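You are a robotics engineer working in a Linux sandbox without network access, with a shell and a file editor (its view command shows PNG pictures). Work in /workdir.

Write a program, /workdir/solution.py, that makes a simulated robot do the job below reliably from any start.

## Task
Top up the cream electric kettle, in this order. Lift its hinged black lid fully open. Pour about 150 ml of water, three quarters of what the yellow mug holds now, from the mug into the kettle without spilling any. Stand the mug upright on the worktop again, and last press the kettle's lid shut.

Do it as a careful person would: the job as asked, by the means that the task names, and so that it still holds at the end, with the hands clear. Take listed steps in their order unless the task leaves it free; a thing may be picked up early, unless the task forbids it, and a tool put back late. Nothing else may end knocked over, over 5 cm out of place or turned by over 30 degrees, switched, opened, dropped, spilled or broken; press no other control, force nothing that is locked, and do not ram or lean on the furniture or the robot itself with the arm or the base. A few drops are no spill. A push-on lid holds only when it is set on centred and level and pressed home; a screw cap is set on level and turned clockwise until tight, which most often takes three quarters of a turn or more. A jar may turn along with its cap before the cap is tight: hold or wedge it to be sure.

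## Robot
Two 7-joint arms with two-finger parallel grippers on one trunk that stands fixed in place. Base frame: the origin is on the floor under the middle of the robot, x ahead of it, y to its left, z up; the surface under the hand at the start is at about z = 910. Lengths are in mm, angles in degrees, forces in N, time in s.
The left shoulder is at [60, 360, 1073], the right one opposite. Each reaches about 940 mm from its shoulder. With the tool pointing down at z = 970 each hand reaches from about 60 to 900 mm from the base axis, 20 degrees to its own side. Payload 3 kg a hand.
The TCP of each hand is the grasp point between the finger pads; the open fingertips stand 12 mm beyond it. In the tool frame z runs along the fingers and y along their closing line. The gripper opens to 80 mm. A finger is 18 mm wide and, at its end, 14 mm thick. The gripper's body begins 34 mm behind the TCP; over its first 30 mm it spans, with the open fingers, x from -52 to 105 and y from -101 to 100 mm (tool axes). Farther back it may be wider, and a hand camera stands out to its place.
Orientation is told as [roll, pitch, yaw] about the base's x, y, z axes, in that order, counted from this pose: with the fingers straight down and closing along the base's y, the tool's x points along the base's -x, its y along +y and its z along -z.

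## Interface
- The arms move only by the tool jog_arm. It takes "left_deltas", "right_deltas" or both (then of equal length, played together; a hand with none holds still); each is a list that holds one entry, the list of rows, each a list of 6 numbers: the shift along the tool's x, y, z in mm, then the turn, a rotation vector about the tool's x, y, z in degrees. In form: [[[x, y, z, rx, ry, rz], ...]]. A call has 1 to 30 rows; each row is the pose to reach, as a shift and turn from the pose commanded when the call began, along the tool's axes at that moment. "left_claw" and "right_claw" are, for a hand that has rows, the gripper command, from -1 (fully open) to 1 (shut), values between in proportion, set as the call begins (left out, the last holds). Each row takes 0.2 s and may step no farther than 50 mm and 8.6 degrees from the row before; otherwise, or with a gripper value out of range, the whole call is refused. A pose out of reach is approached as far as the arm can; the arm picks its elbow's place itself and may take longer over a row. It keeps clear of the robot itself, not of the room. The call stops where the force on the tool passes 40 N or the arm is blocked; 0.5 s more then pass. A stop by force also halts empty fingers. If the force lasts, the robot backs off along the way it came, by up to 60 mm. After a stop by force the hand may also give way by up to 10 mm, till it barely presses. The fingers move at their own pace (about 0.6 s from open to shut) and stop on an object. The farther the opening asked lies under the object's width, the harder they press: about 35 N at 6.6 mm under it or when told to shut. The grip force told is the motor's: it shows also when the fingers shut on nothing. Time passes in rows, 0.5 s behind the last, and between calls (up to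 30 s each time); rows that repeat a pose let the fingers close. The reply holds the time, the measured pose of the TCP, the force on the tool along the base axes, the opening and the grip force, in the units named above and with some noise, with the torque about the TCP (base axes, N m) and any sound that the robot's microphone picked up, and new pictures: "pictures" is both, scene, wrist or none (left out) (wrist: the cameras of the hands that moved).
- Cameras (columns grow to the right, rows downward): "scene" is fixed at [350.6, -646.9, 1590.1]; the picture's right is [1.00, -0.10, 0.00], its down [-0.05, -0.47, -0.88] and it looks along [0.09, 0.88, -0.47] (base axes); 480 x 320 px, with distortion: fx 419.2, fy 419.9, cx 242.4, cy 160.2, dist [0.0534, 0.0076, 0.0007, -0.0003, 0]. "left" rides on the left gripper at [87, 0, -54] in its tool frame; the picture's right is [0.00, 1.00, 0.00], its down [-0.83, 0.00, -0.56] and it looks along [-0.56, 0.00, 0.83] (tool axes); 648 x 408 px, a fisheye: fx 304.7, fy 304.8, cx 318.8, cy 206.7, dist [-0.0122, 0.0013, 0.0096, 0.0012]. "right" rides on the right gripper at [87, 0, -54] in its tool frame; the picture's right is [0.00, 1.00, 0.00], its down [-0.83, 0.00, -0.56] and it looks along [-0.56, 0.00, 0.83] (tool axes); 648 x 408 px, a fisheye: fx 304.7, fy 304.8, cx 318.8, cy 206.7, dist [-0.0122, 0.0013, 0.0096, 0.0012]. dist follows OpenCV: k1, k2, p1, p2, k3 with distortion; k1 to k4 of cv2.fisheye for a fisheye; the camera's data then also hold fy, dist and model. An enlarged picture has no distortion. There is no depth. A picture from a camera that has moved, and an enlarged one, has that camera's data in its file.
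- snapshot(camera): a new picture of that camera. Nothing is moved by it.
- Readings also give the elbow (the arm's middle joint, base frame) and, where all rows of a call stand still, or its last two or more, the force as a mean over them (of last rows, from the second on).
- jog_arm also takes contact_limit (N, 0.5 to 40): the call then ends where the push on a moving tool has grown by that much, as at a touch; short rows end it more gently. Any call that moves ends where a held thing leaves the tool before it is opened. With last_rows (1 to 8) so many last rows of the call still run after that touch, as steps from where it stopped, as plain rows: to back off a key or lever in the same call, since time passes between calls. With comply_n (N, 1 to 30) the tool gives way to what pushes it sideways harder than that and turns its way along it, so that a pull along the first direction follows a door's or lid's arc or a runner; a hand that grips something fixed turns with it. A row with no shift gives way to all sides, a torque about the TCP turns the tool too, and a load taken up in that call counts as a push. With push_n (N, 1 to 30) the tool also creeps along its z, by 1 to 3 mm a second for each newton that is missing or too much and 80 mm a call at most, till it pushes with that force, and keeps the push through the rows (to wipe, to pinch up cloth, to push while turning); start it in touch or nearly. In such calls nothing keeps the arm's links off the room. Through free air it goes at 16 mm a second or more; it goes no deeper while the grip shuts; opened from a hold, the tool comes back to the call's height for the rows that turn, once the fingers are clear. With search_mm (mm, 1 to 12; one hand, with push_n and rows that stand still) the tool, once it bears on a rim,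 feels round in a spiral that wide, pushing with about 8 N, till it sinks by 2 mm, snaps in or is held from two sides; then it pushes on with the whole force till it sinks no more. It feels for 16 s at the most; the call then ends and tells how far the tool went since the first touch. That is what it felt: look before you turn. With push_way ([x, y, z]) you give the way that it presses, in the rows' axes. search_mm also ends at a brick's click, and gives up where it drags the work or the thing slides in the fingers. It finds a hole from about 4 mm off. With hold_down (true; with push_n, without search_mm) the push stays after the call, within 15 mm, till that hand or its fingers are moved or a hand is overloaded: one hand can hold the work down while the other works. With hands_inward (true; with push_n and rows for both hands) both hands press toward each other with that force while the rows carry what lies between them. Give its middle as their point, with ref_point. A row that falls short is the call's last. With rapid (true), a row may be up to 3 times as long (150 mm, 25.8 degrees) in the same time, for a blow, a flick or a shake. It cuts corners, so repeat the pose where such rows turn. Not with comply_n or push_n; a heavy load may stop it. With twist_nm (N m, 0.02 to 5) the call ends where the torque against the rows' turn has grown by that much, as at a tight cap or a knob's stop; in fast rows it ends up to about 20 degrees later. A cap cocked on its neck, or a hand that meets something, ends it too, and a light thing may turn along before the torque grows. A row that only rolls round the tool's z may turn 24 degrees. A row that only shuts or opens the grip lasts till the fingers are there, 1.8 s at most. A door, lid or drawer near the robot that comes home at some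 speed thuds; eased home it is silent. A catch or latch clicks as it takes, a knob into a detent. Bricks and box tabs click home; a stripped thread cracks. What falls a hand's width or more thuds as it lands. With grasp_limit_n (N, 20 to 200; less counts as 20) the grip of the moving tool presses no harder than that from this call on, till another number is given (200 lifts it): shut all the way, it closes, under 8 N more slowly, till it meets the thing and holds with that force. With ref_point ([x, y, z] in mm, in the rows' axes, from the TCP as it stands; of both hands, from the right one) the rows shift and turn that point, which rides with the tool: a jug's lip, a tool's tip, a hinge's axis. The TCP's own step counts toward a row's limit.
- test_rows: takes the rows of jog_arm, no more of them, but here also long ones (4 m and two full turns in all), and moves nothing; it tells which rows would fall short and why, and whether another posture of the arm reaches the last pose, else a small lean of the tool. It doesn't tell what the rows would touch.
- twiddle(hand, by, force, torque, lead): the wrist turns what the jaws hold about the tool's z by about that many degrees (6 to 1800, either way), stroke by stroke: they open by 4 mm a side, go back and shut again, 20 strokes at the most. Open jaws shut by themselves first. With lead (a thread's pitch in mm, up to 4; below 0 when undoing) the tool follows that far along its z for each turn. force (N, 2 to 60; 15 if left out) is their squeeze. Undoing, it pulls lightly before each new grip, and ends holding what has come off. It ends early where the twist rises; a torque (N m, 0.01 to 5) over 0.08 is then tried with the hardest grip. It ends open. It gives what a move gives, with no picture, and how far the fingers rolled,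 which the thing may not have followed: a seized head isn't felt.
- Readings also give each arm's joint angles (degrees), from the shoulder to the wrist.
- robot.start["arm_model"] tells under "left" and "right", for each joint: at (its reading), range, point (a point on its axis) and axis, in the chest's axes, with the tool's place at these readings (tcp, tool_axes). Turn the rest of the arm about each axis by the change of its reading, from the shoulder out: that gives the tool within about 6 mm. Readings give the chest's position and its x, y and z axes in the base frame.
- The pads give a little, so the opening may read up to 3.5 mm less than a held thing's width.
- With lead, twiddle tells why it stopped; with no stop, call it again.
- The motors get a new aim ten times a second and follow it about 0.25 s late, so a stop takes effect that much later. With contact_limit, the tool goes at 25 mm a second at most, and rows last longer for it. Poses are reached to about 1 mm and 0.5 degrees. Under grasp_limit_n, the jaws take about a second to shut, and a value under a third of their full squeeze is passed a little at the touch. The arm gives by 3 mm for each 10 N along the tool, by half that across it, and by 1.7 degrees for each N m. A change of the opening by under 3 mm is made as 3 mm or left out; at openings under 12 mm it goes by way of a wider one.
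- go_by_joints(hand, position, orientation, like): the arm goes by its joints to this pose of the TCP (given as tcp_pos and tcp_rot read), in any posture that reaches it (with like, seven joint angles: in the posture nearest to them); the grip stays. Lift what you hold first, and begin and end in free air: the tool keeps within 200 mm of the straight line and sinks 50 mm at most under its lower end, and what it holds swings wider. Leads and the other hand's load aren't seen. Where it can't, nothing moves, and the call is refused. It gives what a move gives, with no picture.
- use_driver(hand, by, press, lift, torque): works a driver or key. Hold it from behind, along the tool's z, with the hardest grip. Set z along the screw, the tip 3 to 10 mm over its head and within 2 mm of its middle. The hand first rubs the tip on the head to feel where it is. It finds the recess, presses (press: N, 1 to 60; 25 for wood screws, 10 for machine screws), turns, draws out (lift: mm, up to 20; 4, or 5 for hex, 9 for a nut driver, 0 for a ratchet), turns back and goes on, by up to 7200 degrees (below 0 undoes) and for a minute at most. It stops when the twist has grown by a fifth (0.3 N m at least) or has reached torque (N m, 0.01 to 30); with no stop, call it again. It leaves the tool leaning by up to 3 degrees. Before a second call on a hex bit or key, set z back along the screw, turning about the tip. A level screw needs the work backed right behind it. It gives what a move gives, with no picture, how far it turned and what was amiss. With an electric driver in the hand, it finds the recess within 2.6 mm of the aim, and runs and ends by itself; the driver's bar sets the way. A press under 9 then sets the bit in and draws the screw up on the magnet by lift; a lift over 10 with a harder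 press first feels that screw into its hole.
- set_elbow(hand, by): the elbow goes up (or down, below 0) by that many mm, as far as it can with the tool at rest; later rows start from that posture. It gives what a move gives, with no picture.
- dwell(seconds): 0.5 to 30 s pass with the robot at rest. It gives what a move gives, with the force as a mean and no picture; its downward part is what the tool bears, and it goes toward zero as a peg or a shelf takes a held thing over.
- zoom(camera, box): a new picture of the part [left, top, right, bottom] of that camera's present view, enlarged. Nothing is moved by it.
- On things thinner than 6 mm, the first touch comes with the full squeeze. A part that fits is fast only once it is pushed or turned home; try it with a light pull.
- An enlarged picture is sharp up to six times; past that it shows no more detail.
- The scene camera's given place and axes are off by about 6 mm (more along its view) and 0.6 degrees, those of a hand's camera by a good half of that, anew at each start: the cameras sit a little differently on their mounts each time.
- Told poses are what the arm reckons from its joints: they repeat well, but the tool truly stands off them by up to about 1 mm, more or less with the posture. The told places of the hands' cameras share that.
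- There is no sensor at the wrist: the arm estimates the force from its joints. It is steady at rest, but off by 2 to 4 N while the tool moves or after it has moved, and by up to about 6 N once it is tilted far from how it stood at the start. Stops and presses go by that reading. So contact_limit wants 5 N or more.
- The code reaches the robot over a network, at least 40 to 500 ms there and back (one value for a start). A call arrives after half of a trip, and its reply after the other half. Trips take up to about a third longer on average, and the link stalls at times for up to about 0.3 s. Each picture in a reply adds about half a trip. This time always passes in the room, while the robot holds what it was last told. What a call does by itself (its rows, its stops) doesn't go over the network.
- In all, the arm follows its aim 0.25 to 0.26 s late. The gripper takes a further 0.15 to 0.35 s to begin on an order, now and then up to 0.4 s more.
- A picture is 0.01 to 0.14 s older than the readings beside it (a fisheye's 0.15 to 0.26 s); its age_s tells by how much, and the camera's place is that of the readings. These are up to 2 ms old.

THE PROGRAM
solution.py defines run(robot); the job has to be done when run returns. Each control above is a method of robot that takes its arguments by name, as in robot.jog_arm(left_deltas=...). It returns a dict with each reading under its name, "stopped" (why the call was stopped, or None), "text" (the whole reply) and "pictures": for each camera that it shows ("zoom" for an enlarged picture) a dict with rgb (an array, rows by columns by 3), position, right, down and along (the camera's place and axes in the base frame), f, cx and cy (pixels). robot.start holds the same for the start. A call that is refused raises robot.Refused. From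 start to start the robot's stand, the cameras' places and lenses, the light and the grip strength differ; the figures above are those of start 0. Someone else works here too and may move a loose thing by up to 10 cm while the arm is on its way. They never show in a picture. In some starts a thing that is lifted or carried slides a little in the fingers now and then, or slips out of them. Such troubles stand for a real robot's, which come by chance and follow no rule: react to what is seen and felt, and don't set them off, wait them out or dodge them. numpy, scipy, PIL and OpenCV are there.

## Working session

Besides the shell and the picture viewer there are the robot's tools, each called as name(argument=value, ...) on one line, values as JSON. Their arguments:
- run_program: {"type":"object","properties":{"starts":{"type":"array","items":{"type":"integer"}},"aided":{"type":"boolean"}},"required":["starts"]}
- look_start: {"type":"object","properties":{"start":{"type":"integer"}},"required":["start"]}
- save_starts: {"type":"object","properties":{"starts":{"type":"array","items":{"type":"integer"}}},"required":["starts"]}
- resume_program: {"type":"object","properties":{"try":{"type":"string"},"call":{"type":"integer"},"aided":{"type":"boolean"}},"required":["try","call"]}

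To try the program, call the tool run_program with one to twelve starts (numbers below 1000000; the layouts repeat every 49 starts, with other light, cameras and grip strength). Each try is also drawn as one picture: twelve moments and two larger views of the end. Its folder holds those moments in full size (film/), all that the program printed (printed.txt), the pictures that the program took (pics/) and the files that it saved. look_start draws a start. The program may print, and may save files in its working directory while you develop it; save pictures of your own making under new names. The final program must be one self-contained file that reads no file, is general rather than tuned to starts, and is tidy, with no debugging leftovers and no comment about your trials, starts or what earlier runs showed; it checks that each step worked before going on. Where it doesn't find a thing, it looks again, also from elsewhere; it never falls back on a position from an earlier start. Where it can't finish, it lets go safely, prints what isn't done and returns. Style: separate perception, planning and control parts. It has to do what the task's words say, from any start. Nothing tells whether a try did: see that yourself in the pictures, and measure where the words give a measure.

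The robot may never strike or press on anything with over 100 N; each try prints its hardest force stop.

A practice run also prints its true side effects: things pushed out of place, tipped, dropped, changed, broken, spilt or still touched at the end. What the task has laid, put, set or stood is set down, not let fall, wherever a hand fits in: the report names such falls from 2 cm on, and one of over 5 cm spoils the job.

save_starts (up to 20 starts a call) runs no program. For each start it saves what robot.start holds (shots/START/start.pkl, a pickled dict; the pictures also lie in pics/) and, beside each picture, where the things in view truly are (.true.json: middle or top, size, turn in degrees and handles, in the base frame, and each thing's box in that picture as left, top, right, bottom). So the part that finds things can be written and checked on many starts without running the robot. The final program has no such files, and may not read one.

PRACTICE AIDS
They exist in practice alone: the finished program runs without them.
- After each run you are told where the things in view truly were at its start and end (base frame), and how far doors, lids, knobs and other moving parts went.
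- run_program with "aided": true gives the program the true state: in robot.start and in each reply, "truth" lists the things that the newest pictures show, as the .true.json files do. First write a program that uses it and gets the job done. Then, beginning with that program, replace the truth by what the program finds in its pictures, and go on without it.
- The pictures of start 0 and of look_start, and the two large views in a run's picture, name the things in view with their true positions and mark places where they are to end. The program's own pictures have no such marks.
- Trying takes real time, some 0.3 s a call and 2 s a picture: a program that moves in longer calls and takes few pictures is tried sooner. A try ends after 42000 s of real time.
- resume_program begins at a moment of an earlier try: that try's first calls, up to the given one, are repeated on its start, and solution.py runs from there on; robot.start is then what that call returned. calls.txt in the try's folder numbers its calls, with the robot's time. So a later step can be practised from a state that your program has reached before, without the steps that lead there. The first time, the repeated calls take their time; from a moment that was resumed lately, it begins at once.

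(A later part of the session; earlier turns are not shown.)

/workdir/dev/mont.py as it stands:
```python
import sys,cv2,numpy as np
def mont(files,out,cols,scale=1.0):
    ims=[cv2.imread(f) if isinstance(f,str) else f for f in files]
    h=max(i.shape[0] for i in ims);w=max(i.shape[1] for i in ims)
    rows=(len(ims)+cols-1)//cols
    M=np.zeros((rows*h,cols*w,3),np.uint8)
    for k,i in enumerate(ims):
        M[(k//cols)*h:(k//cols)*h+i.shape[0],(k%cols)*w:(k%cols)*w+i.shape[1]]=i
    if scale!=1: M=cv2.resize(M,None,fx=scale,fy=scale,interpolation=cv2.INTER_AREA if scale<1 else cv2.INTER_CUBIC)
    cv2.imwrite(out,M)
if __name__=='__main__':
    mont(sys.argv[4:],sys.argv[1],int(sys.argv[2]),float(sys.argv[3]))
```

```bash
cd /workdir; ls; ls src dev; wc -l src/*; cat dev/build.sh dev/spy.py
```

```text
dev
pics
runs
shots
solution.py
src
start0
dev:
base.py
build.sh
coll.py
e1.py
e2.py
e3.py
e4.py
e5.py
e6.py
geo.py
kin.py
lib.py
m1.png
m2.png
m_pad.py
mont.py
opt1.py
opt2.py
spy.py
t_cal.py
t_close.py
t_find.py
t_ik.py
t_k.py
t_k2.py
t_left.py
t_pad.py
t_pad2.py
t_rim.py
t_seq.py
t_sw.py
t_w.py
tab.py

src:
a_head.py
b_model.py
c_view.py
d_find.py
e_plan.py
f_arm.py
g_job.py
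z_run.py
   97 src/a_head.py
   69 src/b_model.py
  117 src/c_view.py
  155 src/d_find.py
  122 src/e_plan.py
   90 src/f_arm.py
  281 src/g_job.py
    9 src/z_run.py
  940 total
#!/bin/sh
# build.sh [spy]
cd /workdir; cat src/*.py > solution.py; [ "$1" = spy ] && cat dev/spy.py >> solution.py; python3 -c "import ast;ast.parse(open('solution.py').read())" && wc -l solution.py


# ---------------- development wrapper ----------------
import time as _time
_real_run = run
_log = open('log.txt', 'w', buffering=1)


def _p(*a):
    print(*a, file=_log)


class _Spy:
    def __init__(s, robot):
        s._r = robot; s.start = robot.start; s.Refused = robot.Refused; s.n = 0; s.seen = {}
        s.truth(robot.start)
    def truth(s, r):
        for t in r.get('truth', []):
            if t['name'] in ('mug', 'kettle', 'kettle lid'):
                d = {k: t[k] for k in ('centre', 'yaw', 'tilt', 'now') if k in t}
                if s.seen.get(t['name']) != d: _p('      TRUE', t['name'], d)
                s.seen[t['name']] = d
    def __getattr__(s, name):
        def call(**kw):
            r = getattr(s._r, name)(**kw); s.n += 1
            h = kw.get('hand') or ('left' if 'left_deltas' in kw else 'right')
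            opts = {k: v for k, v in kw.items() if not k.endswith('deltas') and k not in ('hand', 'push_way', 'position', 'orientation', 'like')}
            rows = len(kw[h + '_deltas'][0]) if h + '_deltas' in kw else name
            _p(f"#{s.n} t={r['t']} [{rows}] {h} p={r[h+'_tcp_pos']} r={r[h+'_tcp_rot']} F={r[h+'_wrist_force']} w={r[h+'_grip_width']} g={r[h+'_grip_force']} q={[round(x) for x in r[h+'_joint angles']]} {opts or ''} {'STOP '+str(r['stopped']) if r['stopped'] else ''}")
            extra = [l for l in r['text'].split('\n') if l and not l.startswith(('t:', 'left_', 'right_', 'chest', 'pictures')) and 'joints allow' not in l]
            if extra: _p('      ', extra)
            s.truth(r)
            return r
        return call


def _show(x):
    if isinstance(x, Pose): return f"Pose({np.round(x.p, 1)}, {np.round(turn_vector(x.R), 1)})"
    return None if x is None else np.round(x, 1)


def _trace(name):
    f = globals()[name]
    def g(*a, **k):
        t = _time.process_time(); x = f(*a, **k); _p('      >', name, [b for b in a if isinstance(b, bool)] or '', _show(x), f'{_time.process_time()-t:.2f}s'); return x
    globals()[name] = g


for _n in ('find_kettle', 'find_mug', 'measure_kettle', 'lid_angle', 'measure_mug', 'handle_azimuth', 'measure_held_mug', 'water_volume', 'camera_mount', 'kettle_in_place', 'tilt_leaving'):
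    _trace(_n)


def run(robot):
    t = _time.time()
    try:
        _real_run(_Spy(robot))
    finally:
        print('WALL', round(_time.time() - t))
```

```bash
cd /workdir; cat src/a_head.py src/b_model.py src/c_view.py
```

```text
"""Top up the kettle: open its lid, pour in three quarters of the mug, stand the mug back, shut the lid.

Lengths are in mm, angles in degrees, forces in N and volumes in ml.
"""
from dataclasses import dataclass, replace

import cv2
import numpy as np
from scipy.ndimage import gaussian_filter1d, map_coordinates
from scipy.optimize import least_squares
from scipy.spatial.transform import Rotation

# ======================================================================================
# Geometry
# ======================================================================================

UP = np.array([0.0, 0.0, 1.0])
TOOL_DOWN = np.diag([-1.0, 1.0, -1.0])


def turn(vector):
    """Rotation matrix of a rotation vector."""
    return Rotation.from_rotvec(vector, degrees=True).as_matrix()


def turn_vector(matrix):
    return Rotation.from_matrix(matrix).as_rotvec(degrees=True)


def bearing(azimuth):
    """Level unit vector(s) at an azimuth."""
    a = np.radians(azimuth)
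    return np.stack([np.cos(a), np.sin(a), np.zeros_like(a)], axis=-1)


def azimuth_of(vector):
    return float(np.degrees(np.arctan2(vector[1], vector[0])))


def wrap(angle):
    return (angle + 180.0) % 360.0 - 180.0


def arc(radius, height, start=0.0, end=360.0, step=4.0):
    """Points of a level arc round the z axis."""
    return radius * bearing(np.linspace(start, end, int(abs(end - start) / step) + 1)) + height * UP


def tool_axes(heading, pitch):
    """Tool axes with the fingers along a heading, pitched below the level, and the camera on top."""
    ahead = bearing(heading)
    c, s = np.cos(np.radians(pitch)), np.sin(np.radians(pitch))
    x, z = s * ahead + c * UP, c * ahead - s * UP
    return np.column_stack([x, np.cross(z, x), z])


@dataclass(frozen=True)
class Pose:
    """A rigid transform: a place p and axes R."""
    p: np.ndarray
    R: np.ndarray

    @staticmethod
    def level(p, yaw):
        return Pose(np.array(p, float), turn([0.0, 0.0, yaw]))

    @staticmethod
    def about(point, vector):
        """The turn by a rotation vector about a point."""
        R = turn(vector)
        return Pose(point - R @ point, R)

    def __matmul__(self, other):
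        return Pose(self.p + self.R @ other.p, self.R @ other.R)

    def __call__(self, points):
        return self.p + np.asarray(points, float) @ self.R.T

    def inverse(self):
        return Pose(-self.R.T @ self.p, self.R.T)

    def shifted(self, vector):
        return Pose(self.p + vector, self.R)

    def backed(self, distance):
        """The pose drawn back along its own z."""
        return self.shifted(-distance * self.R[:, 2])

    @property
    def yaw(self):
        return azimuth_of(self.R[:, 0])

    def gap(self, other):
        """Distance and angle to another pose."""
        return np.linalg.norm(other.p - self.p), np.linalg.norm(turn_vector(self.R.T @ other.R))


# ======================================================================================
# Shapes of the two things
# ======================================================================================

WORKTOP = 910.0


class Kettle:
    """The kettle about the middle of its rim; the spout points along -y and the handle along +y."""
    HEIGHT = 212.0
    HINGE = np.array([0.0, 62.0, 3.0])
    KNOB = np.array([0.0, -13.0, 26.0])
    KNOB_WIDTH = 23.0
    HANDLE_TOP = np.array([0.0, 86.0, -10.0])
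    HANDLE = np.array([[0, 85, -20], [0, 105, -24], [0, 120, -50], [0, 120, -85], [0, 120, -120]], float)
    OPEN = 82.0

    @staticmethod
    def swing(angle):
        """The lid's movement from shut to an angle."""
        return Pose.about(Kettle.HINGE, [-angle, 0.0, 0.0])

    @staticmethod
    def lid_edge():
        return [arc(60.0, 5.0, -40.0, 68.0), arc(60.0, 5.0, 112.0, 220.0)]

    @staticmethod
    def mouth(start, end, step=4.0):
        """The rim's inner edge between two angles from the spout."""
        off = np.linspace(start, end, int((end - start) / step) + 1)
        radius = np.interp(np.abs(wrap(off)), [0, 5, 10, 15, 20, 25, 30, 35], [76.8, 75, 71, 66, 61.3, 58.5, 57.3, 56.5])
        return radius[:, None] * bearing(off - 90.0)

    @staticmethod
    def outline(shut):
        """Edges seen from above, dark on the inside."""
        flanks = [Kettle.mouth(-31.0, -7.0, 1.5), Kettle.mouth(7.0, 31.0, 1.5)]
        rest = Kettle.lid_edge() if shut else [Kettle.mouth(31.0, 150.0), Kettle.mouth(210.0, 329.0)]
        return edges(*flanks, *rest)

    @staticmethod
    def radius(depth):
        return 59.0 + 0.113 * depth


class Mug:
    """The mug about the middle of its rim, z along its axis."""
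    HEIGHT = 92.5
    DEPTH = 86.5
    WIDTH = 78.3
    LIP = 39.0

    @staticmethod
    def bore(depth):
        """Inner radius at a depth under the rim."""
        return 36.4 - 2.7 * depth / Mug.DEPTH

    @staticmethod
    def outline(step=5.0):
        """The yellow rim's inner edge."""
        return edges(arc(Mug.bore(0.0), 0.0, step=step))

    @staticmethod
    def volume(depth):
        """What the mug holds with the water line at a depth under the rim."""
        a, b = Mug.bore(depth), Mug.bore(Mug.DEPTH)
        return np.pi * (Mug.DEPTH - depth) * (a * a + a * b + b * b) / 3000.0


# ======================================================================================
# Perception
# ======================================================================================

class View:
    """A hand camera's picture; origin overrides the camera's told place."""

    def __init__(self, picture, origin=None):
        self.origin = np.array(picture["position"] if origin is None else origin, float)
        u, _, vt = np.linalg.svd(np.array([picture["right"], picture["down"], picture["along"]], float))
        self.axes = u @ vt
        self.focal = np.array([picture["f"], picture.get("fy", picture["f"])], float)
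        self.centre = np.array([picture["cx"], picture["cy"]], float)
        self.fisheye = picture["dist"] if picture.get("model") == "fisheye" else None
        rgb = cv2.GaussianBlur(np.asarray(picture["rgb"], np.float32), (0, 0), 0.8)
        grey = rgb.mean(axis=2)
        self.size = np.array(grey.shape[::-1])
        white = max(np.percentile(grey, 90), 20.0)
        self.light = grey / white
        self.log_light = np.log(self.light + 0.12)
        self.yellow = (rgb[..., :2].min(axis=2) - rgb[..., 2]) / (rgb.max(axis=2) + 0.15 * white)

    def project(self, points):
        c = (np.asarray(points, float) - self.origin) @ self.axes.T
        if self.fisheye is None:
            return c[..., :2] / np.maximum(c[..., 2:], 1e-6) * self.focal + self.centre
        off = np.maximum(np.linalg.norm(c[..., :2], axis=-1, keepdims=True), 1e-9)
        angle = np.arctan2(off, c[..., 2:])
        bent = angle * np.polyval([*self.fisheye[3::-1], 1.0], angle ** 2)
        return c[..., :2] / off * bent * self.focal + self.centre

    def shows(self, pixels, margin=0.0):
        return np.all((pixels >= margin) & (pixels <= self.size - 1 - margin), axis=-1)

    @staticmethod
    def read(channel, pixels):
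        return map_coordinates(channel, [pixels[..., 1], pixels[..., 0]], order=1, mode="nearest")

    def at(self, channel, points, unseen=0.0):
        """A channel's values where points in space appear."""
        pixels = self.project(points)
        return np.where(self.shows(pixels), self.read(channel, pixels), unseen)


def edges(*lines):
    """Short segments (n, 2, 3) along polylines; seen from the camera, the channel is higher on their right."""
    return np.concatenate([np.stack([line[:-1], line[1:]], axis=1) for line in map(np.asarray, lines)])


def edge_normals(view, segments):
    ends = view.project(segments)
    along = ends[..., 1, :] - ends[..., 0, :]
    along /= np.maximum(np.linalg.norm(along, axis=-1, keepdims=True), 1e-9)
    return ends.mean(axis=-2), np.stack([-along[..., 1], along[..., 0]], axis=-1)


def edge_score(view, channel, segments, contrast, width=2.5):
    """How well the picture bears out an outline (or each of a stack of outlines), up to 1."""
    pixels, normals = edge_normals(view, segments)
    rise = view.read(channel, pixels + width * normals) - view.read(channel, pixels - width * normals)
    return (np.clip(rise / contrast, -1.0, 1.0) * view.shows(pixels)).mean(axis=-1)


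def fit_edges(view, channel, outline, guess, spread, contrast, reaches=(10, 5, 3, 2)):
    """Fits the parameters of an outline to the picture's edges.

    Returns them with the share of the outline that was found where the fit puts it.
    """
    guess, spread = np.array(guess, float), np.array(spread, float)
    found, share = guess, 0.0
    for reach in reaches:
        pixels, normals = edge_normals(view, outline(found))
        steps = np.arange(-reach - 2, reach + 2.1, 0.25)
        profile = view.read(channel, pixels[:, None] + steps[:, None] * normals[:, None])
        rise = 4.0 * gaussian_filter1d(profile, 3.0, axis=1, order=1, mode="nearest")
        best = np.argmax(rise * (1.0 - 0.5 * (steps / (reach + 2)) ** 2), axis=1)
        clear = (rise[np.arange(len(best)), best] > 0.15 * contrast) & view.shows(pixels, 3.0)
        if clear.sum() < 10:
            return found, 0.0
        seen = pixels + steps[best, None] * normals

        def misses(params):
            return ((view.project(outline(params)).mean(axis=1) - seen) * normals).sum(axis=1)[clear]

        def cost(params):
            scale = 0.25 * reach
            return np.concatenate([2.0 * scale * np.arctan(misses(params) / scale), (params - guess) / spread])

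        found = least_squares(cost, found, x_scale=spread, max_nfev=15).x
        share = np.sum(np.abs(misses(found)) < 1.2) / len(clear)
    return found, share


def pad_outline(opening):
    """Borders of the two black finger pads in the tool frame."""
    lines = []
    for side in (-1, 1):
        y = opening / 2.0
        corners = [[(8.2, y + 10.5, 9.0), (8.2, y + 10.5, -4.0)],
                   [(7.0, y + 9.4, -5.2), (-8.0, y + 9.4, -5.2)],
                   [(8.2, y + 1.5, 10.3), (8.2, y + 9.0, 10.3)]]
        for (a, b), count in zip(corners, (13, 13, 7)):
            lines.append((np.linspace(a, b, count) * [1, side, 1])[::-side])
    return edges(*lines)


def camera_mount(picture, tool, opening):
    """The camera's true place in the tool frame, from where it shows the finger pads."""
    view, pads = View(picture), pad_outline(opening)
    sight = np.array([[0.0, 1.0, 0.0], [0.55, 0.0, 0.83], [-0.83, 0.0, 0.55]])
    grid = np.mgrid[-10:10.1:1.0, -10:10.1:1.0, -14:14.1:2.0].reshape(3, -1).T @ sight
    scores = edge_score(view, view.log_light, tool(pads[::3] - grid[:, None, None]), 0.8)
    shift, share = fit_edges(view, view.log_light, lambda s: tool(pads - s), grid[np.argmax(scores)],
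                             (3.0, 3.0, 3.0), 0.8, reaches=(4, 3, 2, 2))
    return tool.inverse()(view.origin) + shift if share > 0.7 else None
```

```bash
cd /workdir; cat src/d_find.py src/e_plan.py
```

```text
def level_grid(height, xs, ys):
    x, y = np.meshgrid(xs, ys)
    return np.column_stack([x.ravel(), y.ravel(), np.full(x.size, height)])


def worktop_grid(height, step):
    return level_grid(WORKTOP + height, np.arange(280.0, 880.0, step), np.arange(-520.0, 520.0, step))


def grid_round(point, reach, step):
    steps = np.arange(-reach, reach + 0.1, step)
    return level_grid(point[2], point[0] + steps, point[1] + steps)


def darkness(view, points):
    return np.clip((0.42 - view.at(view.light, points, unseen=1.0)) / 0.2, 0.0, 1.0).mean(axis=-1)


def yellowness(view, points):
    return np.clip((view.at(view.yellow, points) - 0.2) / 0.2, 0.0, 1.0).mean(axis=-1)


def kettle_likeness(view, places):
    """How much each place looks like a dark round top on a light body that stands on a dark base."""
    top = np.concatenate([arc(18.0, 5.0, 0.0, 240.0, 120.0), arc(48.0, 5.0, 0.0, 320.0, 40.0)])
    facing = np.degrees(np.arctan2(view.origin[1] - places[:, 1], view.origin[0] - places[:, 0]))
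    front = bearing(facing[:, None] + [-35.0, 0.0, 35.0])
    body = np.concatenate([Kettle.radius(depth) * front - depth * UP for depth in (60.0, 110.0, 160.0)], axis=1)
    light = np.clip((view.at(view.light, places[:, None] + body) - 0.45) / 0.25, 0.0, 1.0).mean(axis=-1)
    base = darkness(view, places[:, None] + 80.0 * front - 200.0 * UP)
    return (darkness(view, places[:, None] + top) * light) ** 2 * (1.0 + base) / 2.0


def find_kettle(views):
    """The rough middle of the kettle's rim from wide views, or None."""
    places = worktop_grid(Kettle.HEIGHT, 8.0)
    scores = np.mean([kettle_likeness(view, places) for view in views], axis=0)
    return places[np.argmax(scores)] if scores.max() > 0.65 else None


def measure_kettle(view, guess, shut):
    """The kettle's pose from a close view from above, or None; it may have been moved since the guess."""
    ring = edges(arc(60.0, 5.0, step=8.0) if shut else arc(56.5, 0.0, step=8.0))
    place = guess
    for reach, step, width in ((112.0, 4.0, 6.0), (4.0, 1.0, 2.5)):
        places = grid_round(place, reach, step)
        place = places[np.argmax(edge_score(view, view.log_light, places[:, None, None] + ring, 0.6, width))]
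    outline = Kettle.outline(shut)
    poses = [Pose.level(place, yaw) for yaw in np.arange(-180.0, 180.0, 1.5)]
    scores = edge_score(view, view.log_light, np.array([pose(outline) for pose in poses]), 0.8)
    scores += 0.2 * darkness(view, np.array([pose(Kettle.HANDLE[:2]) for pose in poses]))
    yaw = poses[np.argmax(scores)].yaw

    def pose_of(params):
        return Pose.level([params[0], params[1], place[2]], params[2])

    found, share = fit_edges(view, view.log_light, lambda params: pose_of(params)(outline * params[3]),
                             [place[0], place[1], yaw, 1.0], (4.0, 4.0, 4.0, 0.02), 0.5, reaches=(4, 3, 2))
    return pose_of(found) if share > 0.6 and abs(found[3] - 1.0) < 0.04 else None


def lid_angle(view, kettle):
    """How far the lid stands open."""
    angles = np.arange(0.0, 91.0)
    rim, face = edges(*Kettle.lid_edge()), np.concatenate([arc(r, 5.0, -40.0, 220.0, 20.0) for r in (25.0, 52.0)])
    scores = []
    for angle in angles:
        lid = kettle @ Kettle.swing(angle)
        side = np.sign(lid.inverse()(view.origin)[2] - 5.0)
        scores.append(side * edge_score(view, view.log_light, lid(rim), 0.8, 4.0) + darkness(view, lid(face)))
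    return angles[np.argmax(scores)]


def kettle_in_place(view, kettle):
    """Whether a view from the side shows the handle, the open lid and the body where they should be."""
    lid = Kettle.swing(Kettle.OPEN)([[0.0, 40.0, 8.0], [0.0, 25.0, 8.0], [0.0, 10.0, 8.0]])
    dark = darkness(view, kettle(np.concatenate([Kettle.HANDLE[:3], lid])))
    return dark > 0.6 and darkness(view, kettle(arc(60.0, -20.0, 140.0, 220.0, 20.0))) < 0.3


def see_kettle(view, guess):
    """The kettle's pose and its lid's angle, or None."""
    for shut in (True, False):
        kettle = measure_kettle(view, guess, shut)
        if kettle is not None:
            angle = lid_angle(view, kettle)
            if not shut or angle < 30.0:
                return kettle, angle
    return None


def mug_likeness(view, places):
    """How much each place looks like a yellow rim round an inside that is not yellow."""
    rim, inside = arc(38.5, 0.0, 0.0, 342.0, 18.0), arc(28.0, 0.0, 0.0, 300.0, 60.0)
    return yellowness(view, places[:, None] + rim) - yellowness(view, places[:, None] + inside)


def find_mug(views):
    """The rough middle of the standing mug's rim, or None."""
    places = worktop_grid(Mug.HEIGHT, 4.0)
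    scores = np.max([mug_likeness(view, places) for view in views], axis=0)
    return places[np.argmax(scores)] if scores.max() > 0.42 else None


def measure_mug(view, guess):
    """The middle of the standing mug's rim from a close view, or None."""
    outline = Mug.outline()
    places = grid_round(guess, 24.0, 1.5)
    place = places[np.argmax(mug_likeness(view, places))]
    found, share = fit_edges(view, view.yellow, lambda params: [params[0], params[1], place[2]] + outline * params[2],
                             [place[0], place[1], 1.0], (4.0, 4.0, 0.02), 0.3, reaches=(8, 4, 2, 2))
    return np.array([found[0], found[1], place[2]]) if share > 0.6 and abs(found[2] - 1.0) < 0.05 else None


def see_mug(view):
    rough = find_mug([view])
    return None if rough is None else measure_mug(view, rough)


def handle_azimuth(view, rim):
    """Where the mug's handle points, from a view from above; None if none is seen."""
    azimuths = np.arange(-180.0, 180.0, 1.0)
    points = rim - 12.0 * UP + bearing(azimuths)[:, None] * np.arange(54.0, 69.0, 2.0)[:, None]
    scores = gaussian_filter1d(yellowness(view, points), 4.0, mode="wrap")
    return azimuths[np.argmax(scores)] if scores.max() > 0.4 else None


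def measure_held_mug(view, guess):
    """The pose of the mug between the fingers, or None; the fingers close along the guess's y."""
    outline = Mug.outline()

    def pose_of(params):
        return guess @ Pose(np.array(params[:3]), turn([params[3], params[4], 0.0]))

    best, start = -1.0, None
    shifts = np.mgrid[-18:18.1:1.5, 0:1, -24:9.1:1.5].reshape(3, -1).T
    for tilt in np.arange(-20.0, 20.1, 5.0):
        placed = guess(shifts[:, None, None] + outline[::4] @ turn([0.0, tilt, 0.0]).T)
        scores = edge_score(view, view.yellow, placed, 0.3, 5.0)
        if scores.max() > best:
            best, start = scores.max(), [*shifts[np.argmax(scores)], 0.0, tilt]
    found, share = fit_edges(view, view.yellow, lambda params: pose_of(params)(outline), start,
                             (4.0, 2.0, 4.0, 2.0, 5.0), 0.3, reaches=(10, 5, 3, 2))
    return pose_of(found) if share > 0.55 else None


def water_volume(view, mug):
    """What the upright mug holds, from the line on its far wall under which it looks bluish; None if there is none."""
    away = azimuth_of(mug.inverse().R @ (mug.p - view.origin))
    depths = np.arange(8.0, Mug.DEPTH - 2.0, 0.25)
    lines = np.array([mug(edges(arc(Mug.bore(d), -d, away - 60.0, away + 60.0, 2.0))) for d in depths])
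    scores = gaussian_filter1d(edge_score(view, view.yellow, lines, 0.2, 2.0), 2.0)
    return Mug.volume(depths[np.argmax(scores)]) if scores.max() > 0.15 else None


# ======================================================================================
# Planning
# ======================================================================================

ASKED, SHARE, TOLERANCE = 150.0, 0.75, 20.0
KETTLE_YAW_RANGE = 40.0
LID_DOWN, LID_OPEN = 12.0, 74.0
LIFT = 120.0
LEFT_PARK = Pose(np.array([250.0, 400.0, 1330.0]), TOOL_DOWN)
RIGHT_TURN = [Pose(np.array([380.0, -200.0, 1300.0]), turn([0.0, 0.0, yaw]) @ TOOL_DOWN) for yaw in (90.0, 180.0)]
LOOKOUTS = [Pose(np.array([400.0, y, 1270.0]), tool_axes(0.0, 42.0)) for y in (-150.0, 0.0, -300.0)]

# Joints of the right arm with its elbow out, in which the wrist tips the mug without a flip.
ELBOW_OUT = np.array([120.0, -53.0, -55.0, 149.0, -132.0, 94.0, -74.0])

# The mug in the tool frame as it is meant to be held; the mug's x is the way that the fingers point.
MUG_HOLD = Pose(np.array([35.5, 0.0, 4.0]), np.array([[0.0, 0.0, 1.0], [0.0, -1.0, 0.0], [1.0, 0.0, 0.0]]))
HANDLE_AIM, HANDLE_RANGE = -58.0, (-68.0, -30.0)
LIP_AZIMUTH = 30.0

# By tilt: the way of the pour, and how far the lip is beyond and above the middle of the kettle's rim.
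# This keeps the hand off the open lid and the mug's wet side over the opening.
POUR_PATH = np.array([[0.0, 30.0, -30.0, 104.0],
                      [12.0, 45.0, 0.0, 92.0],
                      [25.0, 57.0, 12.0, 80.0],
                      [32.0, 60.0, 18.0, 75.0],
                      [44.0, 60.0, 22.0, 68.0],
                      [60.0, 60.0, 20.0, 55.0],
                      [76.0, 60.0, 15.0, 30.0],
                      [88.0, 60.0, 12.0, 22.0]])
BRINK = 30.0
LEAD_IN = np.linspace(0.0, BRINK, 11)
FLOW_LAG = 4.5


def straight(start, goal, step, swing, eased=False):
    """Poses from start to goal, at most a step and a swing apart."""
    distance, angle = start.gap(goal)
    rows = max(distance / step, angle / swing, 1.0)
    shares = np.linspace(0.0, 1.0, int(np.ceil(rows * (np.pi / 2.0 if eased else 1.0))) + 1)[1:]
    if eased:
        shares = (1.0 - np.cos(np.pi * shares)) / 2.0
    vector = turn_vector(start.R.T @ goal.R)
    return [Pose(start.p + s * (goal.p - start.p), start.R @ turn(s * vector)) for s in shares]


def kettle_view(place):
    return Pose(place + [-125.0, 0.0, 135.0], tool_axes(0.0, 42.0))


def kettle_front(kettle):
    """A way point from which the hand gets round the open lid."""
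    return kettle @ Pose(np.array([-155.0, 60.0, 115.0]), tool_axes(-5.0, 40.0))


def knob_grip(kettle, angle):
    return kettle @ Kettle.swing(angle) @ Pose(Kettle.KNOB, tool_axes(10.0, 40.0))


def handle_press(kettle):
    """The left hand with its shut fingertips on top of the kettle's handle, camera underneath."""
    axes = tool_axes(-90.0, 35.0) @ turn([0.0, 0.0, 180.0])
    return kettle @ Pose(Kettle.HANDLE_TOP - axes @ [9.0, 0.0, 12.0], axes)


def mug_view(rim, heading):
    return Pose(rim - 45.0 * bearing(heading) + 80.0 * UP, tool_axes(heading, 35.0))


def mug_grip(rim, heading):
    return Pose.level(rim, heading) @ MUG_HOLD.inverse()


def mug_standoff(rim, heading):
    return mug_grip(rim, heading).backed(75.0).shifted(20.0 * UP)


def grip_heading(handle):
    """The heading that leaves the mug's handle clear of the fingers and of the lip, or None."""
    heading = float(np.clip(wrap(handle - HANDLE_AIM), -35.0, 50.0))
    return heading if HANDLE_RANGE[0] <= wrap(handle - heading) <= HANDLE_RANGE[1] else None


def hold_is_sound(hold):
    """Whether the mug sits well enough in the fingers to pour from."""
    slip = MUG_HOLD.inverse() @ hold
    return abs(slip.p[0]) < 9.0 and -16.0 < slip.p[2] < 5.0 and MUG_HOLD.gap(hold)[1] < 12.0


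def waiting_pose(kettle):
    """The upright mug in front of the kettle, with room to swing the elbow."""
    return kettle @ Pose.level([-200.0, 30.0, 140.0], 0.0)


def pouring_pose(kettle, tilt):
    """The mug over the kettle at a tilt."""
    way, beyond, above = (np.interp(tilt, POUR_PATH[:, 0], POUR_PATH[:, k]) for k in (1, 2, 3))
    axes = turn(tilt * bearing(way + 90.0)) @ turn([0.0, 0.0, way - LIP_AZIMUTH])
    return kettle @ Pose(beyond * bearing(way) + above * UP - axes @ (Mug.LIP * bearing(LIP_AZIMUTH)), axes)


def amount_to_pour(volume):
    return (ASKED + SHARE * volume) / 2.0


def tilt_leaving(volume):
    """The tilt at which a brisk pour leaves a volume in the mug."""
    radius = Mug.bore(Mug.DEPTH / 2.0)
    across = np.linspace(-radius, radius, 201)
    strips = 2.0 * np.sqrt(np.maximum(radius ** 2 - across ** 2, 0.0)) * (across[1] - across[0])
    tilts = np.arange(83.0, 35.0, -0.5)
    kept = np.maximum(Mug.DEPTH - np.outer(np.tan(np.radians(tilts)), radius - across), 0.0) @ strips / 1000.0
    return float(np.interp(volume, kept, tilts)) + FLOW_LAG


def pour_tilts(peak):
    """Tilts row by row: briskly in, so that the stream leaves the lip, sharply back, and a wait for the drips."""
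    forth = np.linspace(BRINK, peak, int(np.ceil((peak - BRINK) / 5.0)) + 1)[1:]
    back = np.linspace(peak, BRINK, int(np.ceil((peak - BRINK) / 8.0)) + 1)[1:]
    return [*forth, *[peak] * 5, *back, *[BRINK] * 5]
```

```bash
cd /workdir; cat src/f_arm.py src/g_job.py src/z_run.py
```

```text
# ======================================================================================
# Control
# ======================================================================================

OPEN, AJAR, SHUT = -1.0, -0.1, 1.0


class Failed(Exception):
    """A step that can't be done."""


class Dropped(Failed):
    """The mug has left the fingers."""


class Arm:
    """One arm, with its gripper and its camera."""

    def __init__(self, robot, hand):
        self.robot, self.hand, self.reply = robot, hand, robot.start
        self.aim = self.pose
        self.mounts = []

    @property
    def pose(self):
        axes = Rotation.from_euler("xyz", self.reading("tcp_rot"), degrees=True).as_matrix() @ TOOL_DOWN
        return Pose(self.reading("tcp_pos"), axes)

    def reading(self, name):
        return np.array(self.reply[f"{self.hand}_{name}"], float)

    def holds(self, width):
        return abs(self.reading("grip_width") - width) < 5.0 and self.reading("grip_force") > 8.0

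    def follow(self, poses, claw=None, **options):
        """Runs through poses, one a row; False if the arm was stopped or fell short."""
        if claw is not None:
            options[f"{self.hand}_claw"] = claw
        for first in range(0, len(poses), 30):
            batch = poses[first:first + 30]
            steps = [self.aim.inverse() @ pose for pose in batch]
            rows = [[*map(float, step.p), *map(float, turn_vector(step.R))] for step in steps]
            self.reply = self.robot.jog_arm(**{f"{self.hand}_deltas": [rows]}, **options)
            self.aim = batch[-1]
            distance, angle = self.pose.gap(self.aim)
            if self.reply["stopped"] or distance > 12.0 or angle > 5.0:
                self.aim = self.pose
                return False
        return True

    def go(self, goal, step=30.0, swing=6.0, eased=False, **options):
        """A straight move through free air."""
        if not self.follow(straight(self.aim, goal, step, swing, eased), **options):
            raise Failed(f"the {self.hand} hand didn't get where it should: {self.reply['stopped'] or 'out of reach'}")

    def feel(self, goals, limit, **options):
        """Slow straight moves that end at a touch; True if they got to the last goal."""
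        legs = [straight(start, goal, 5.0, 2.0) for start, goal in zip([self.aim, *goals], goals)]
        return self.follow(sum(legs, []), contact_limit=limit, **options)

    def grip(self, claw, **options):
        self.follow([self.aim] * 5, claw, **options)

    def press_down(self, force):
        """Leans on what is under the hand till the hand is moved again."""
        self.follow([self.aim] * 5, push_n=force, push_way=(-self.aim.R[2]).tolist(), hold_down=True)
        self.aim = self.pose

    def change_posture(self, joints):
        """Swings the elbow towards a posture, and leaves the tool where it is."""
        angles = Rotation.from_matrix(self.aim.R @ TOOL_DOWN).as_euler("xyz", degrees=True)
        self.reply = self.robot.go_by_joints(hand=self.hand, position=self.aim.p.tolist(),
                                             orientation=angles.tolist(), like=joints.tolist())
        self.aim = self.pose

    def look(self, calibrate=False):
        """A view from where the hand has come to rest."""
        self.follow([self.aim], pictures="wrist")
        self.aim = self.pose
        return self.view(calibrate)

    def view(self, calibrate=False):
        """The view in the last reply; with empty fingers in it, it also shows how the camera is mounted."""
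        picture = self.reply["pictures"][self.hand]
        mount = camera_mount(picture, self.pose, float(self.reading("grip_width"))) if calibrate else None
        if mount is not None:
            self.mounts.append(mount)
        return View(picture, self.pose(np.median(self.mounts, axis=0)) if self.mounts else None)


class Job:
    """The steps of the job, and what is known of the kettle and the mug."""

    def __init__(self, robot):
        self.left, self.right = Arm(robot, "left"), Arm(robot, "right")
        self.kettle_place = self.kettle = None
        self.rim, self.heading = None, 0.0
        self.hold = None
        self.home_joints = None
        self.full = self.water = None

    # ---- looking ----

    def survey(self):
        views = [self.left.view(), self.right.view(calibrate=True)]
        self.kettle_place, self.rim = find_kettle(views), find_mug(views)
        self.left.go(Pose(np.array([280.0, self.left.aim.p[1], LEFT_PARK.p[2]]), LEFT_PARK.R))
        self.left.go(LEFT_PARK)
        for pose in RIGHT_TURN:
            self.right.go(pose, swing=8.0)

    def guesses(self, known, find):
        """Where a thing may be: where it was last seen, then where it shows from other places."""
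        if known is not None:
            yield known
        for lookout in LOOKOUTS:
            self.right.go(self.right.aim.shifted(max(lookout.p[2] - self.right.aim.p[2], 0.0) * UP))
            self.right.go(lookout)
            view = self.right.look()
            guess = find([view, self.left.look()])
            guess = find([view]) if guess is None else guess
            if guess is not None:
                yield guess

    def locate_kettle(self):
        """Measures the kettle from above; returns how far its lid is open."""
        for guess in self.guesses(self.kettle_place, find_kettle):
            for _ in range(3):
                self.right.go(kettle_view(guess), claw=OPEN)
                seen = see_kettle(self.right.look(calibrate=True), guess)
                if seen is None or abs(seen[0].yaw) > KETTLE_YAW_RANGE:
                    break
                moved, guess = np.linalg.norm(seen[0].p - guess), seen[0].p
                if moved < 25.0:
                    self.kettle_place, self.kettle = guess, seen[0]
                    return seen[1]
        raise Failed("the kettle isn't to be seen standing so that the hands get at it")

    def locate_mug(self):
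        """Measures the standing mug and its water from above; returns where its handle points."""
        for guess in self.guesses(self.rim, find_mug):
            for _ in range(3):
                self.right.go(mug_view(guess, self.heading), claw=OPEN)
                view = self.right.look(calibrate=True)
                rim = see_mug(view)
                if rim is None:
                    break
                moved, guess = np.linalg.norm(rim - guess), rim
                handle = handle_azimuth(view, rim)
                if moved < 20.0 and handle is not None:
                    self.rim = rim
                    self.gauge(view, Pose.level(rim, 0.0))
                    return handle
        raise Failed("no upright mug is to be found")

    def gauge(self, view, mug):
        volume = water_volume(view, mug)
        if volume is not None:
            self.water = volume
            self.full = volume if self.full is None else self.full

    def see_hold(self, view):
        """Measures how the mug sits in the fingers; False if it doesn't show there."""
        mug = measure_held_mug(view, self.right.pose @ (MUG_HOLD if self.hold is None else self.hold))
        if mug is not None:
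            self.hold = self.right.pose.inverse() @ mug
        return mug is not None

    # ---- the lid ----

    def take_knob(self, angle):
        self.right.feel([knob_grip(self.kettle, angle)], 10.0)
        self.right.grip(SHUT)
        return self.right.holds(Kettle.KNOB_WIDTH)

    def leave_knob(self):
        self.right.grip(AJAR)
        self.right.go(self.right.aim.backed(70.0), step=15.0)

    def swing_lid(self, angles):
        arrived = self.right.follow([knob_grip(self.kettle, angle) for angle in angles])
        return arrived and self.right.holds(Kettle.KNOB_WIDTH)

    def steady_kettle(self, force):
        press = handle_press(self.kettle)
        self.left.go(press.shifted(self.kettle.R @ [0.0, 60.0, 60.0]), swing=8.0, claw=SHUT)
        self.left.go(press.shifted(20.0 * UP), step=15.0)
        if not self.left.feel([press.shifted(-10.0 * UP)], 6.0):
            self.left.press_down(force)

    def free_kettle(self):
        self.left.follow(straight(self.left.aim, self.left.aim.shifted(self.kettle.R @ [0.0, 10.0, 40.0]), 10.0, 2.0))
        self.left.go(self.left.aim.shifted(self.kettle.R @ [0.0, 55.0, 30.0]))
        self.left.go(LEFT_PARK, swing=8.0)

    def unlatch_lid(self, force):
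        """Pulls the lid off its catch while the other hand keeps the kettle down; True with the knob in hand."""
        self.right.go(knob_grip(self.kettle, 0.0).backed(85.0), claw=AJAR)
        kettle = measure_kettle(self.right.look(), self.kettle.p, shut=True)
        if kettle is None or max(kettle.gap(self.kettle)) > 10.0:
            return False
        self.kettle = kettle
        self.steady_kettle(force)
        unlatched = self.take_knob(0.0) and self.swing_lid(np.arange(1.0, 15.1, 1.0))
        if not unlatched:
            self.leave_knob()
        self.free_kettle()
        return unlatched

    def reach_knob(self, angle):
        """Takes the knob of a lid that is off its catch."""
        self.right.go(kettle_front(self.kettle), claw=AJAR)
        self.right.go(knob_grip(self.kettle, angle).backed(70.0))
        if self.take_knob(angle):
            return True
        self.leave_knob()
        self.right.go(kettle_front(self.kettle))
        return False

    def open_lid(self):
        angle = self.locate_kettle()
        for force in (20.0, 25.0, 30.0, 30.0):
            if angle >= LID_OPEN:
                break
            if self.unlatch_lid(force) if angle < LID_DOWN else self.reach_knob(angle):
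                self.swing_lid([*np.arange(max(angle, 15.0) + 4.0, Kettle.OPEN, 4.0), Kettle.OPEN + 1.0])
                self.leave_knob()
                self.right.go(kettle_front(self.kettle))
            angle = self.locate_kettle()
        if angle < LID_OPEN:
            raise Failed("the lid doesn't open")

    def shut_lid(self):
        angle = self.locate_kettle()
        for force in (20.0, 30.0, 38.0):
            angle = Kettle.OPEN if angle >= LID_OPEN else angle
            clicked = False
            if self.reach_knob(angle):
                if angle < LID_DOWN or self.swing_lid([*np.arange(angle - 4.0, 8.0, -4.0), 7.0]):
                    self.right.feel([knob_grip(self.kettle, -force / 5.0)], force)
                    clicked = "click" in self.right.reply["text"]
                self.leave_knob()
            angle = self.locate_kettle()
            if clicked and angle < LID_DOWN:
                return
        raise Failed("the lid wasn't heard to latch")

    # ---- the mug ----

    def take_mug(self):
        """Grips the standing mug; False if it has to be looked for afresh."""
        heading = grip_heading(self.locate_mug())
        if heading is None:
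            raise Failed("the mug's handle is in the way of the fingers or of the water")
        self.heading = heading
        self.right.go(mug_standoff(self.rim, heading))
        rim = see_mug(self.right.look())
        if rim is None or np.linalg.norm(rim - self.rim) > 6.0:
            self.rim = self.rim if rim is None else rim
            self.right.go(self.right.aim.shifted(70.0 * UP))
            return False
        across = bearing(heading + 90.0)
        self.rim = self.rim + across * (across @ (rim - self.rim))
        grip = mug_grip(self.rim, heading)
        self.right.feel([grip.backed(30.0), grip], 8.0, pictures="wrist")
        if self.see_hold(self.right.view()) and abs(self.hold.p[2] - MUG_HOLD.p[2]) < 7.0:
            self.right.grip(SHUT, pictures="wrist")
            if self.right.holds(Mug.WIDTH) and self.see_hold(self.right.view()):
                self.rim = self.right.pose(self.hold.p)
                return True
        self.leave_mug()
        return False

    def leave_mug(self):
        self.hold = None
        self.right.grip(OPEN)
        self.right.go(self.right.aim.backed(30.0), step=8.0)
        self.right.go(self.right.aim.backed(45.0).shifted(20.0 * UP), step=15.0)

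    def carry(self, poses, **options):
        """Takes the mug through poses of its own."""
        arrived = self.right.follow([pose @ self.hold.inverse() for pose in poses], **options)
        if not self.right.holds(Mug.WIDTH):
            raise Dropped("the mug slipped out of the fingers")
        if not arrived:
            raise Failed(f"the mug didn't get where it should: {self.right.reply['stopped'] or 'out of reach'}")

    def carry_to(self, goal):
        """A smooth straight move of the mug; returns the view at its end, by which the hold is checked."""
        self.carry(straight(self.right.aim @ self.hold, goal, 36.0, 7.0, eased=True), pictures="wrist")
        view = self.right.view()
        self.see_hold(view)
        return view

    def swing_elbow(self, joints):
        self.right.change_posture((self.right.reading("joint angles") + joints) / 2.0)
        self.right.change_posture(joints)

    def shortfall(self):
        """How much is still to be poured."""
        return amount_to_pour(self.full) - (self.full - self.water)

    def tip_mug(self):
        """One pour from above the kettle, if the mug still sits well in the fingers at the brink."""
        self.carry([pouring_pose(self.kettle, tilt) for tilt in LEAD_IN[1:]], pictures="wrist")
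        if self.see_hold(self.right.view()) and hold_is_sound(self.hold):
            left = self.water - self.shortfall()
            self.carry([pouring_pose(self.kettle, tilt) for tilt in pour_tilts(tilt_leaving(left))])
            self.water = left
        self.carry([pouring_pose(self.kettle, tilt) for tilt in LEAD_IN[-2::-1]])
        view = self.right.look()
        if self.see_hold(view):
            self.gauge(view, self.right.pose @ self.hold)

    def pour_from_hand(self):
        """Lifts the mug and pours; False if the kettle isn't as it was last seen."""
        view = self.carry_to(Pose.level(self.rim + LIFT * UP, self.heading))
        if not kettle_in_place(view, self.kettle):
            return False
        if hold_is_sound(self.hold):
            self.carry_to(waiting_pose(self.kettle))
            self.home_joints = self.right.reading("joint angles")
            self.swing_elbow(ELBOW_OUT)
            self.carry_to(pouring_pose(self.kettle, 0.0))
            for _ in range(2):
                if self.shortfall() > TOLERANCE and hold_is_sound(self.hold):
                    self.tip_mug()
        return True

    def stand_mug(self):
        """Sets the mug down where it was taken from, and lets go."""
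        if self.home_joints is not None:
            self.carry_to(waiting_pose(self.kettle))
            self.swing_elbow(self.home_joints)
            self.home_joints = None
            self.carry_to(Pose.level(self.rim + LIFT * UP, self.heading))
        self.carry_to(Pose.level(self.rim + 20.0 * UP, self.heading))
        self.right.feel([Pose.level(self.rim - 2.0 * UP, self.heading) @ self.hold.inverse()], 7.0)
        self.leave_mug()

    def pour(self):
        for _ in range(6):
            if not self.take_mug():
                continue
            if self.full is None:
                self.full = self.water = ASKED / SHARE
            try:
                kettle_stayed = self.pour_from_hand()
                self.stand_mug()
            except Dropped as trouble:
                print(f"Trouble: {trouble}.")
                self.let_go()
                kettle_stayed = False
            self.locate_mug()
            if self.shortfall() <= TOLERANCE:
                self.right.go(kettle_front(self.kettle))
                return
            if not kettle_stayed:
                self.right.go(kettle_view(self.kettle_place))
                self.open_lid()
        raise Failed("the mug couldn't be held well enough to pour")

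    def let_go(self):
        """Opens the right hand and draws it back."""
        self.hold = None
        self.right.grip(OPEN)
        self.right.feel([self.right.aim.backed(70.0).shifted(20.0 * UP)], 15.0)
        if self.home_joints is not None:
            self.right.go(waiting_pose(self.kettle) @ MUG_HOLD.inverse())
            self.swing_elbow(self.home_joints)
            self.home_joints = None


def run(robot):
    job = Job(robot)
    job.survey()
    job.open_lid()
    job.pour()
    job.shut_lid()
    print(f"Done: {job.full - job.water:.0f} ml of {job.full:.0f} ml poured.")
```

```bash
cd /workdir; cat dev/lib.py dev/t_k2.py; ls runs | tail -20
```

```text
import json,glob,pickle,os,sys
_src=''.join(open(f).read() for f in sorted(glob.glob('/workdir/src/*.py')))
exec(compile(_src,'sol','exec'))
def pic(png):
    p=json.load(open(png[:-4]+'.json'));p['rgb']=cv2.imread(png)[:,:,::-1].copy();return p
def told(p,r): return Pose(np.array(p,float),Rotation.from_euler('xyz',r,degrees=True).as_matrix()@TOOL_DOWN)
def tool_of(s,h):
    return told(s[h+'_tcp_pos'],s[h+'_tcp_rot'])
def start(n): return pickle.load(open(f'/workdir/shots/{n}/start.pkl','rb'))
def tool_from_pic(p,start_,h='right'):
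    """tool pose of a fisheye picture, from the told mount of that start"""
    c0=View(start_['pictures'][h]);t0=tool_of(start_,h);M=t0.inverse()@Pose(c0.origin,c0.axes.T)
    v=View(p);return Pose(v.origin,v.axes.T)@M.inverse()
def draw(rgb,view,segs,col=(0,0,255),scale=1,img=None):
    im=cv2.resize(rgb[:,:,::-1].copy(),None,fx=scale,fy=scale,interpolation=cv2.INTER_CUBIC) if img is None else img
    px,n=edge_normals(view,segs)
    for p,q in zip(px,n):
        a=(p+.5)*scale-.5;cv2.line(im,tuple(int(x*16) for x in a),tuple(int(x*16) for x in a+q*3),col,1,cv2.LINE_AA,4)
    return im
def ortho(p,view,c,z,half,res):
    xs=np.arange(half,-half-1e-6,-res);X,Y=np.meshgrid(xs,xs,indexing='ij');P=np.stack([X+c[0],Y+c[1],np.full_like(X,z)],-1)
    uv=view.project(P).astype(np.float32);return cv2.remap(p['rgb'][:,:,::-1].copy(),uv[...,0],uv[...,1],cv2.INTER_CUBIC)
from mont import mont
import re
OFF=np.array([[0,0],[100,-50],[0,-50],[50,-100],[50,-50.]])
def logged(run,h='right'):
    out=[]
    for l in open(f'/workdir/runs/{run}/printed.txt'):
        m=re.search(h+r' p=(\[.*?\]) r=(\[.*?\]).*w=([\d.]+)',l)
        if m: out.append((told(eval(m[1]),eval(m[2])),float(m[3])))
    return out
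def shot(run,name,h='right'):
    p=pic(f'/workdir/runs/{run}/pics/{name}.png');L=logged(run,h)
    t,w=min(L,key=lambda a:np.linalg.norm(a[0]([87,0,-54])-p['position'])+100*np.linalg.norm(a[0].R[:,1]-p['right']))
    return p,t,w
from lib import *
np.set_printoptions(suppress=True,linewidth=200,precision=1)
g=np.random.default_rng(0)
for n in (1,3,4,6,7,8,9,10,12,13):
    run=f'009_start{n}';s=start(n);m=camera_mount(s['pictures']['right'],tool_of(s,'right'),80);K=np.r_[np.array([620,-38.])+OFF[n%5],1122];o=[]
    for f in sorted(glob.glob(f'../runs/{run}/pics/*_right.png'))[1:]:
        p=pic(f);t=tool_from_pic(p,s);v=View(p,t(m))
        if t.p[2]<1150: continue
        r=see_kettle(v,K+[*g.uniform(-70,70,2),0]);o.append(None if r is None else np.r_[(r[0].p-K)[:2],r[0].yaw,r[1]])
    print(n,*o)
003_start0
004_start0
005_start0
006_start0
007_start0
008_start1
008_start3
008_start5
009_start1
009_start10
009_start11
009_start12
009_start13
009_start2
009_start3
009_start4
009_start6
009_start7
009_start8
009_start9
```

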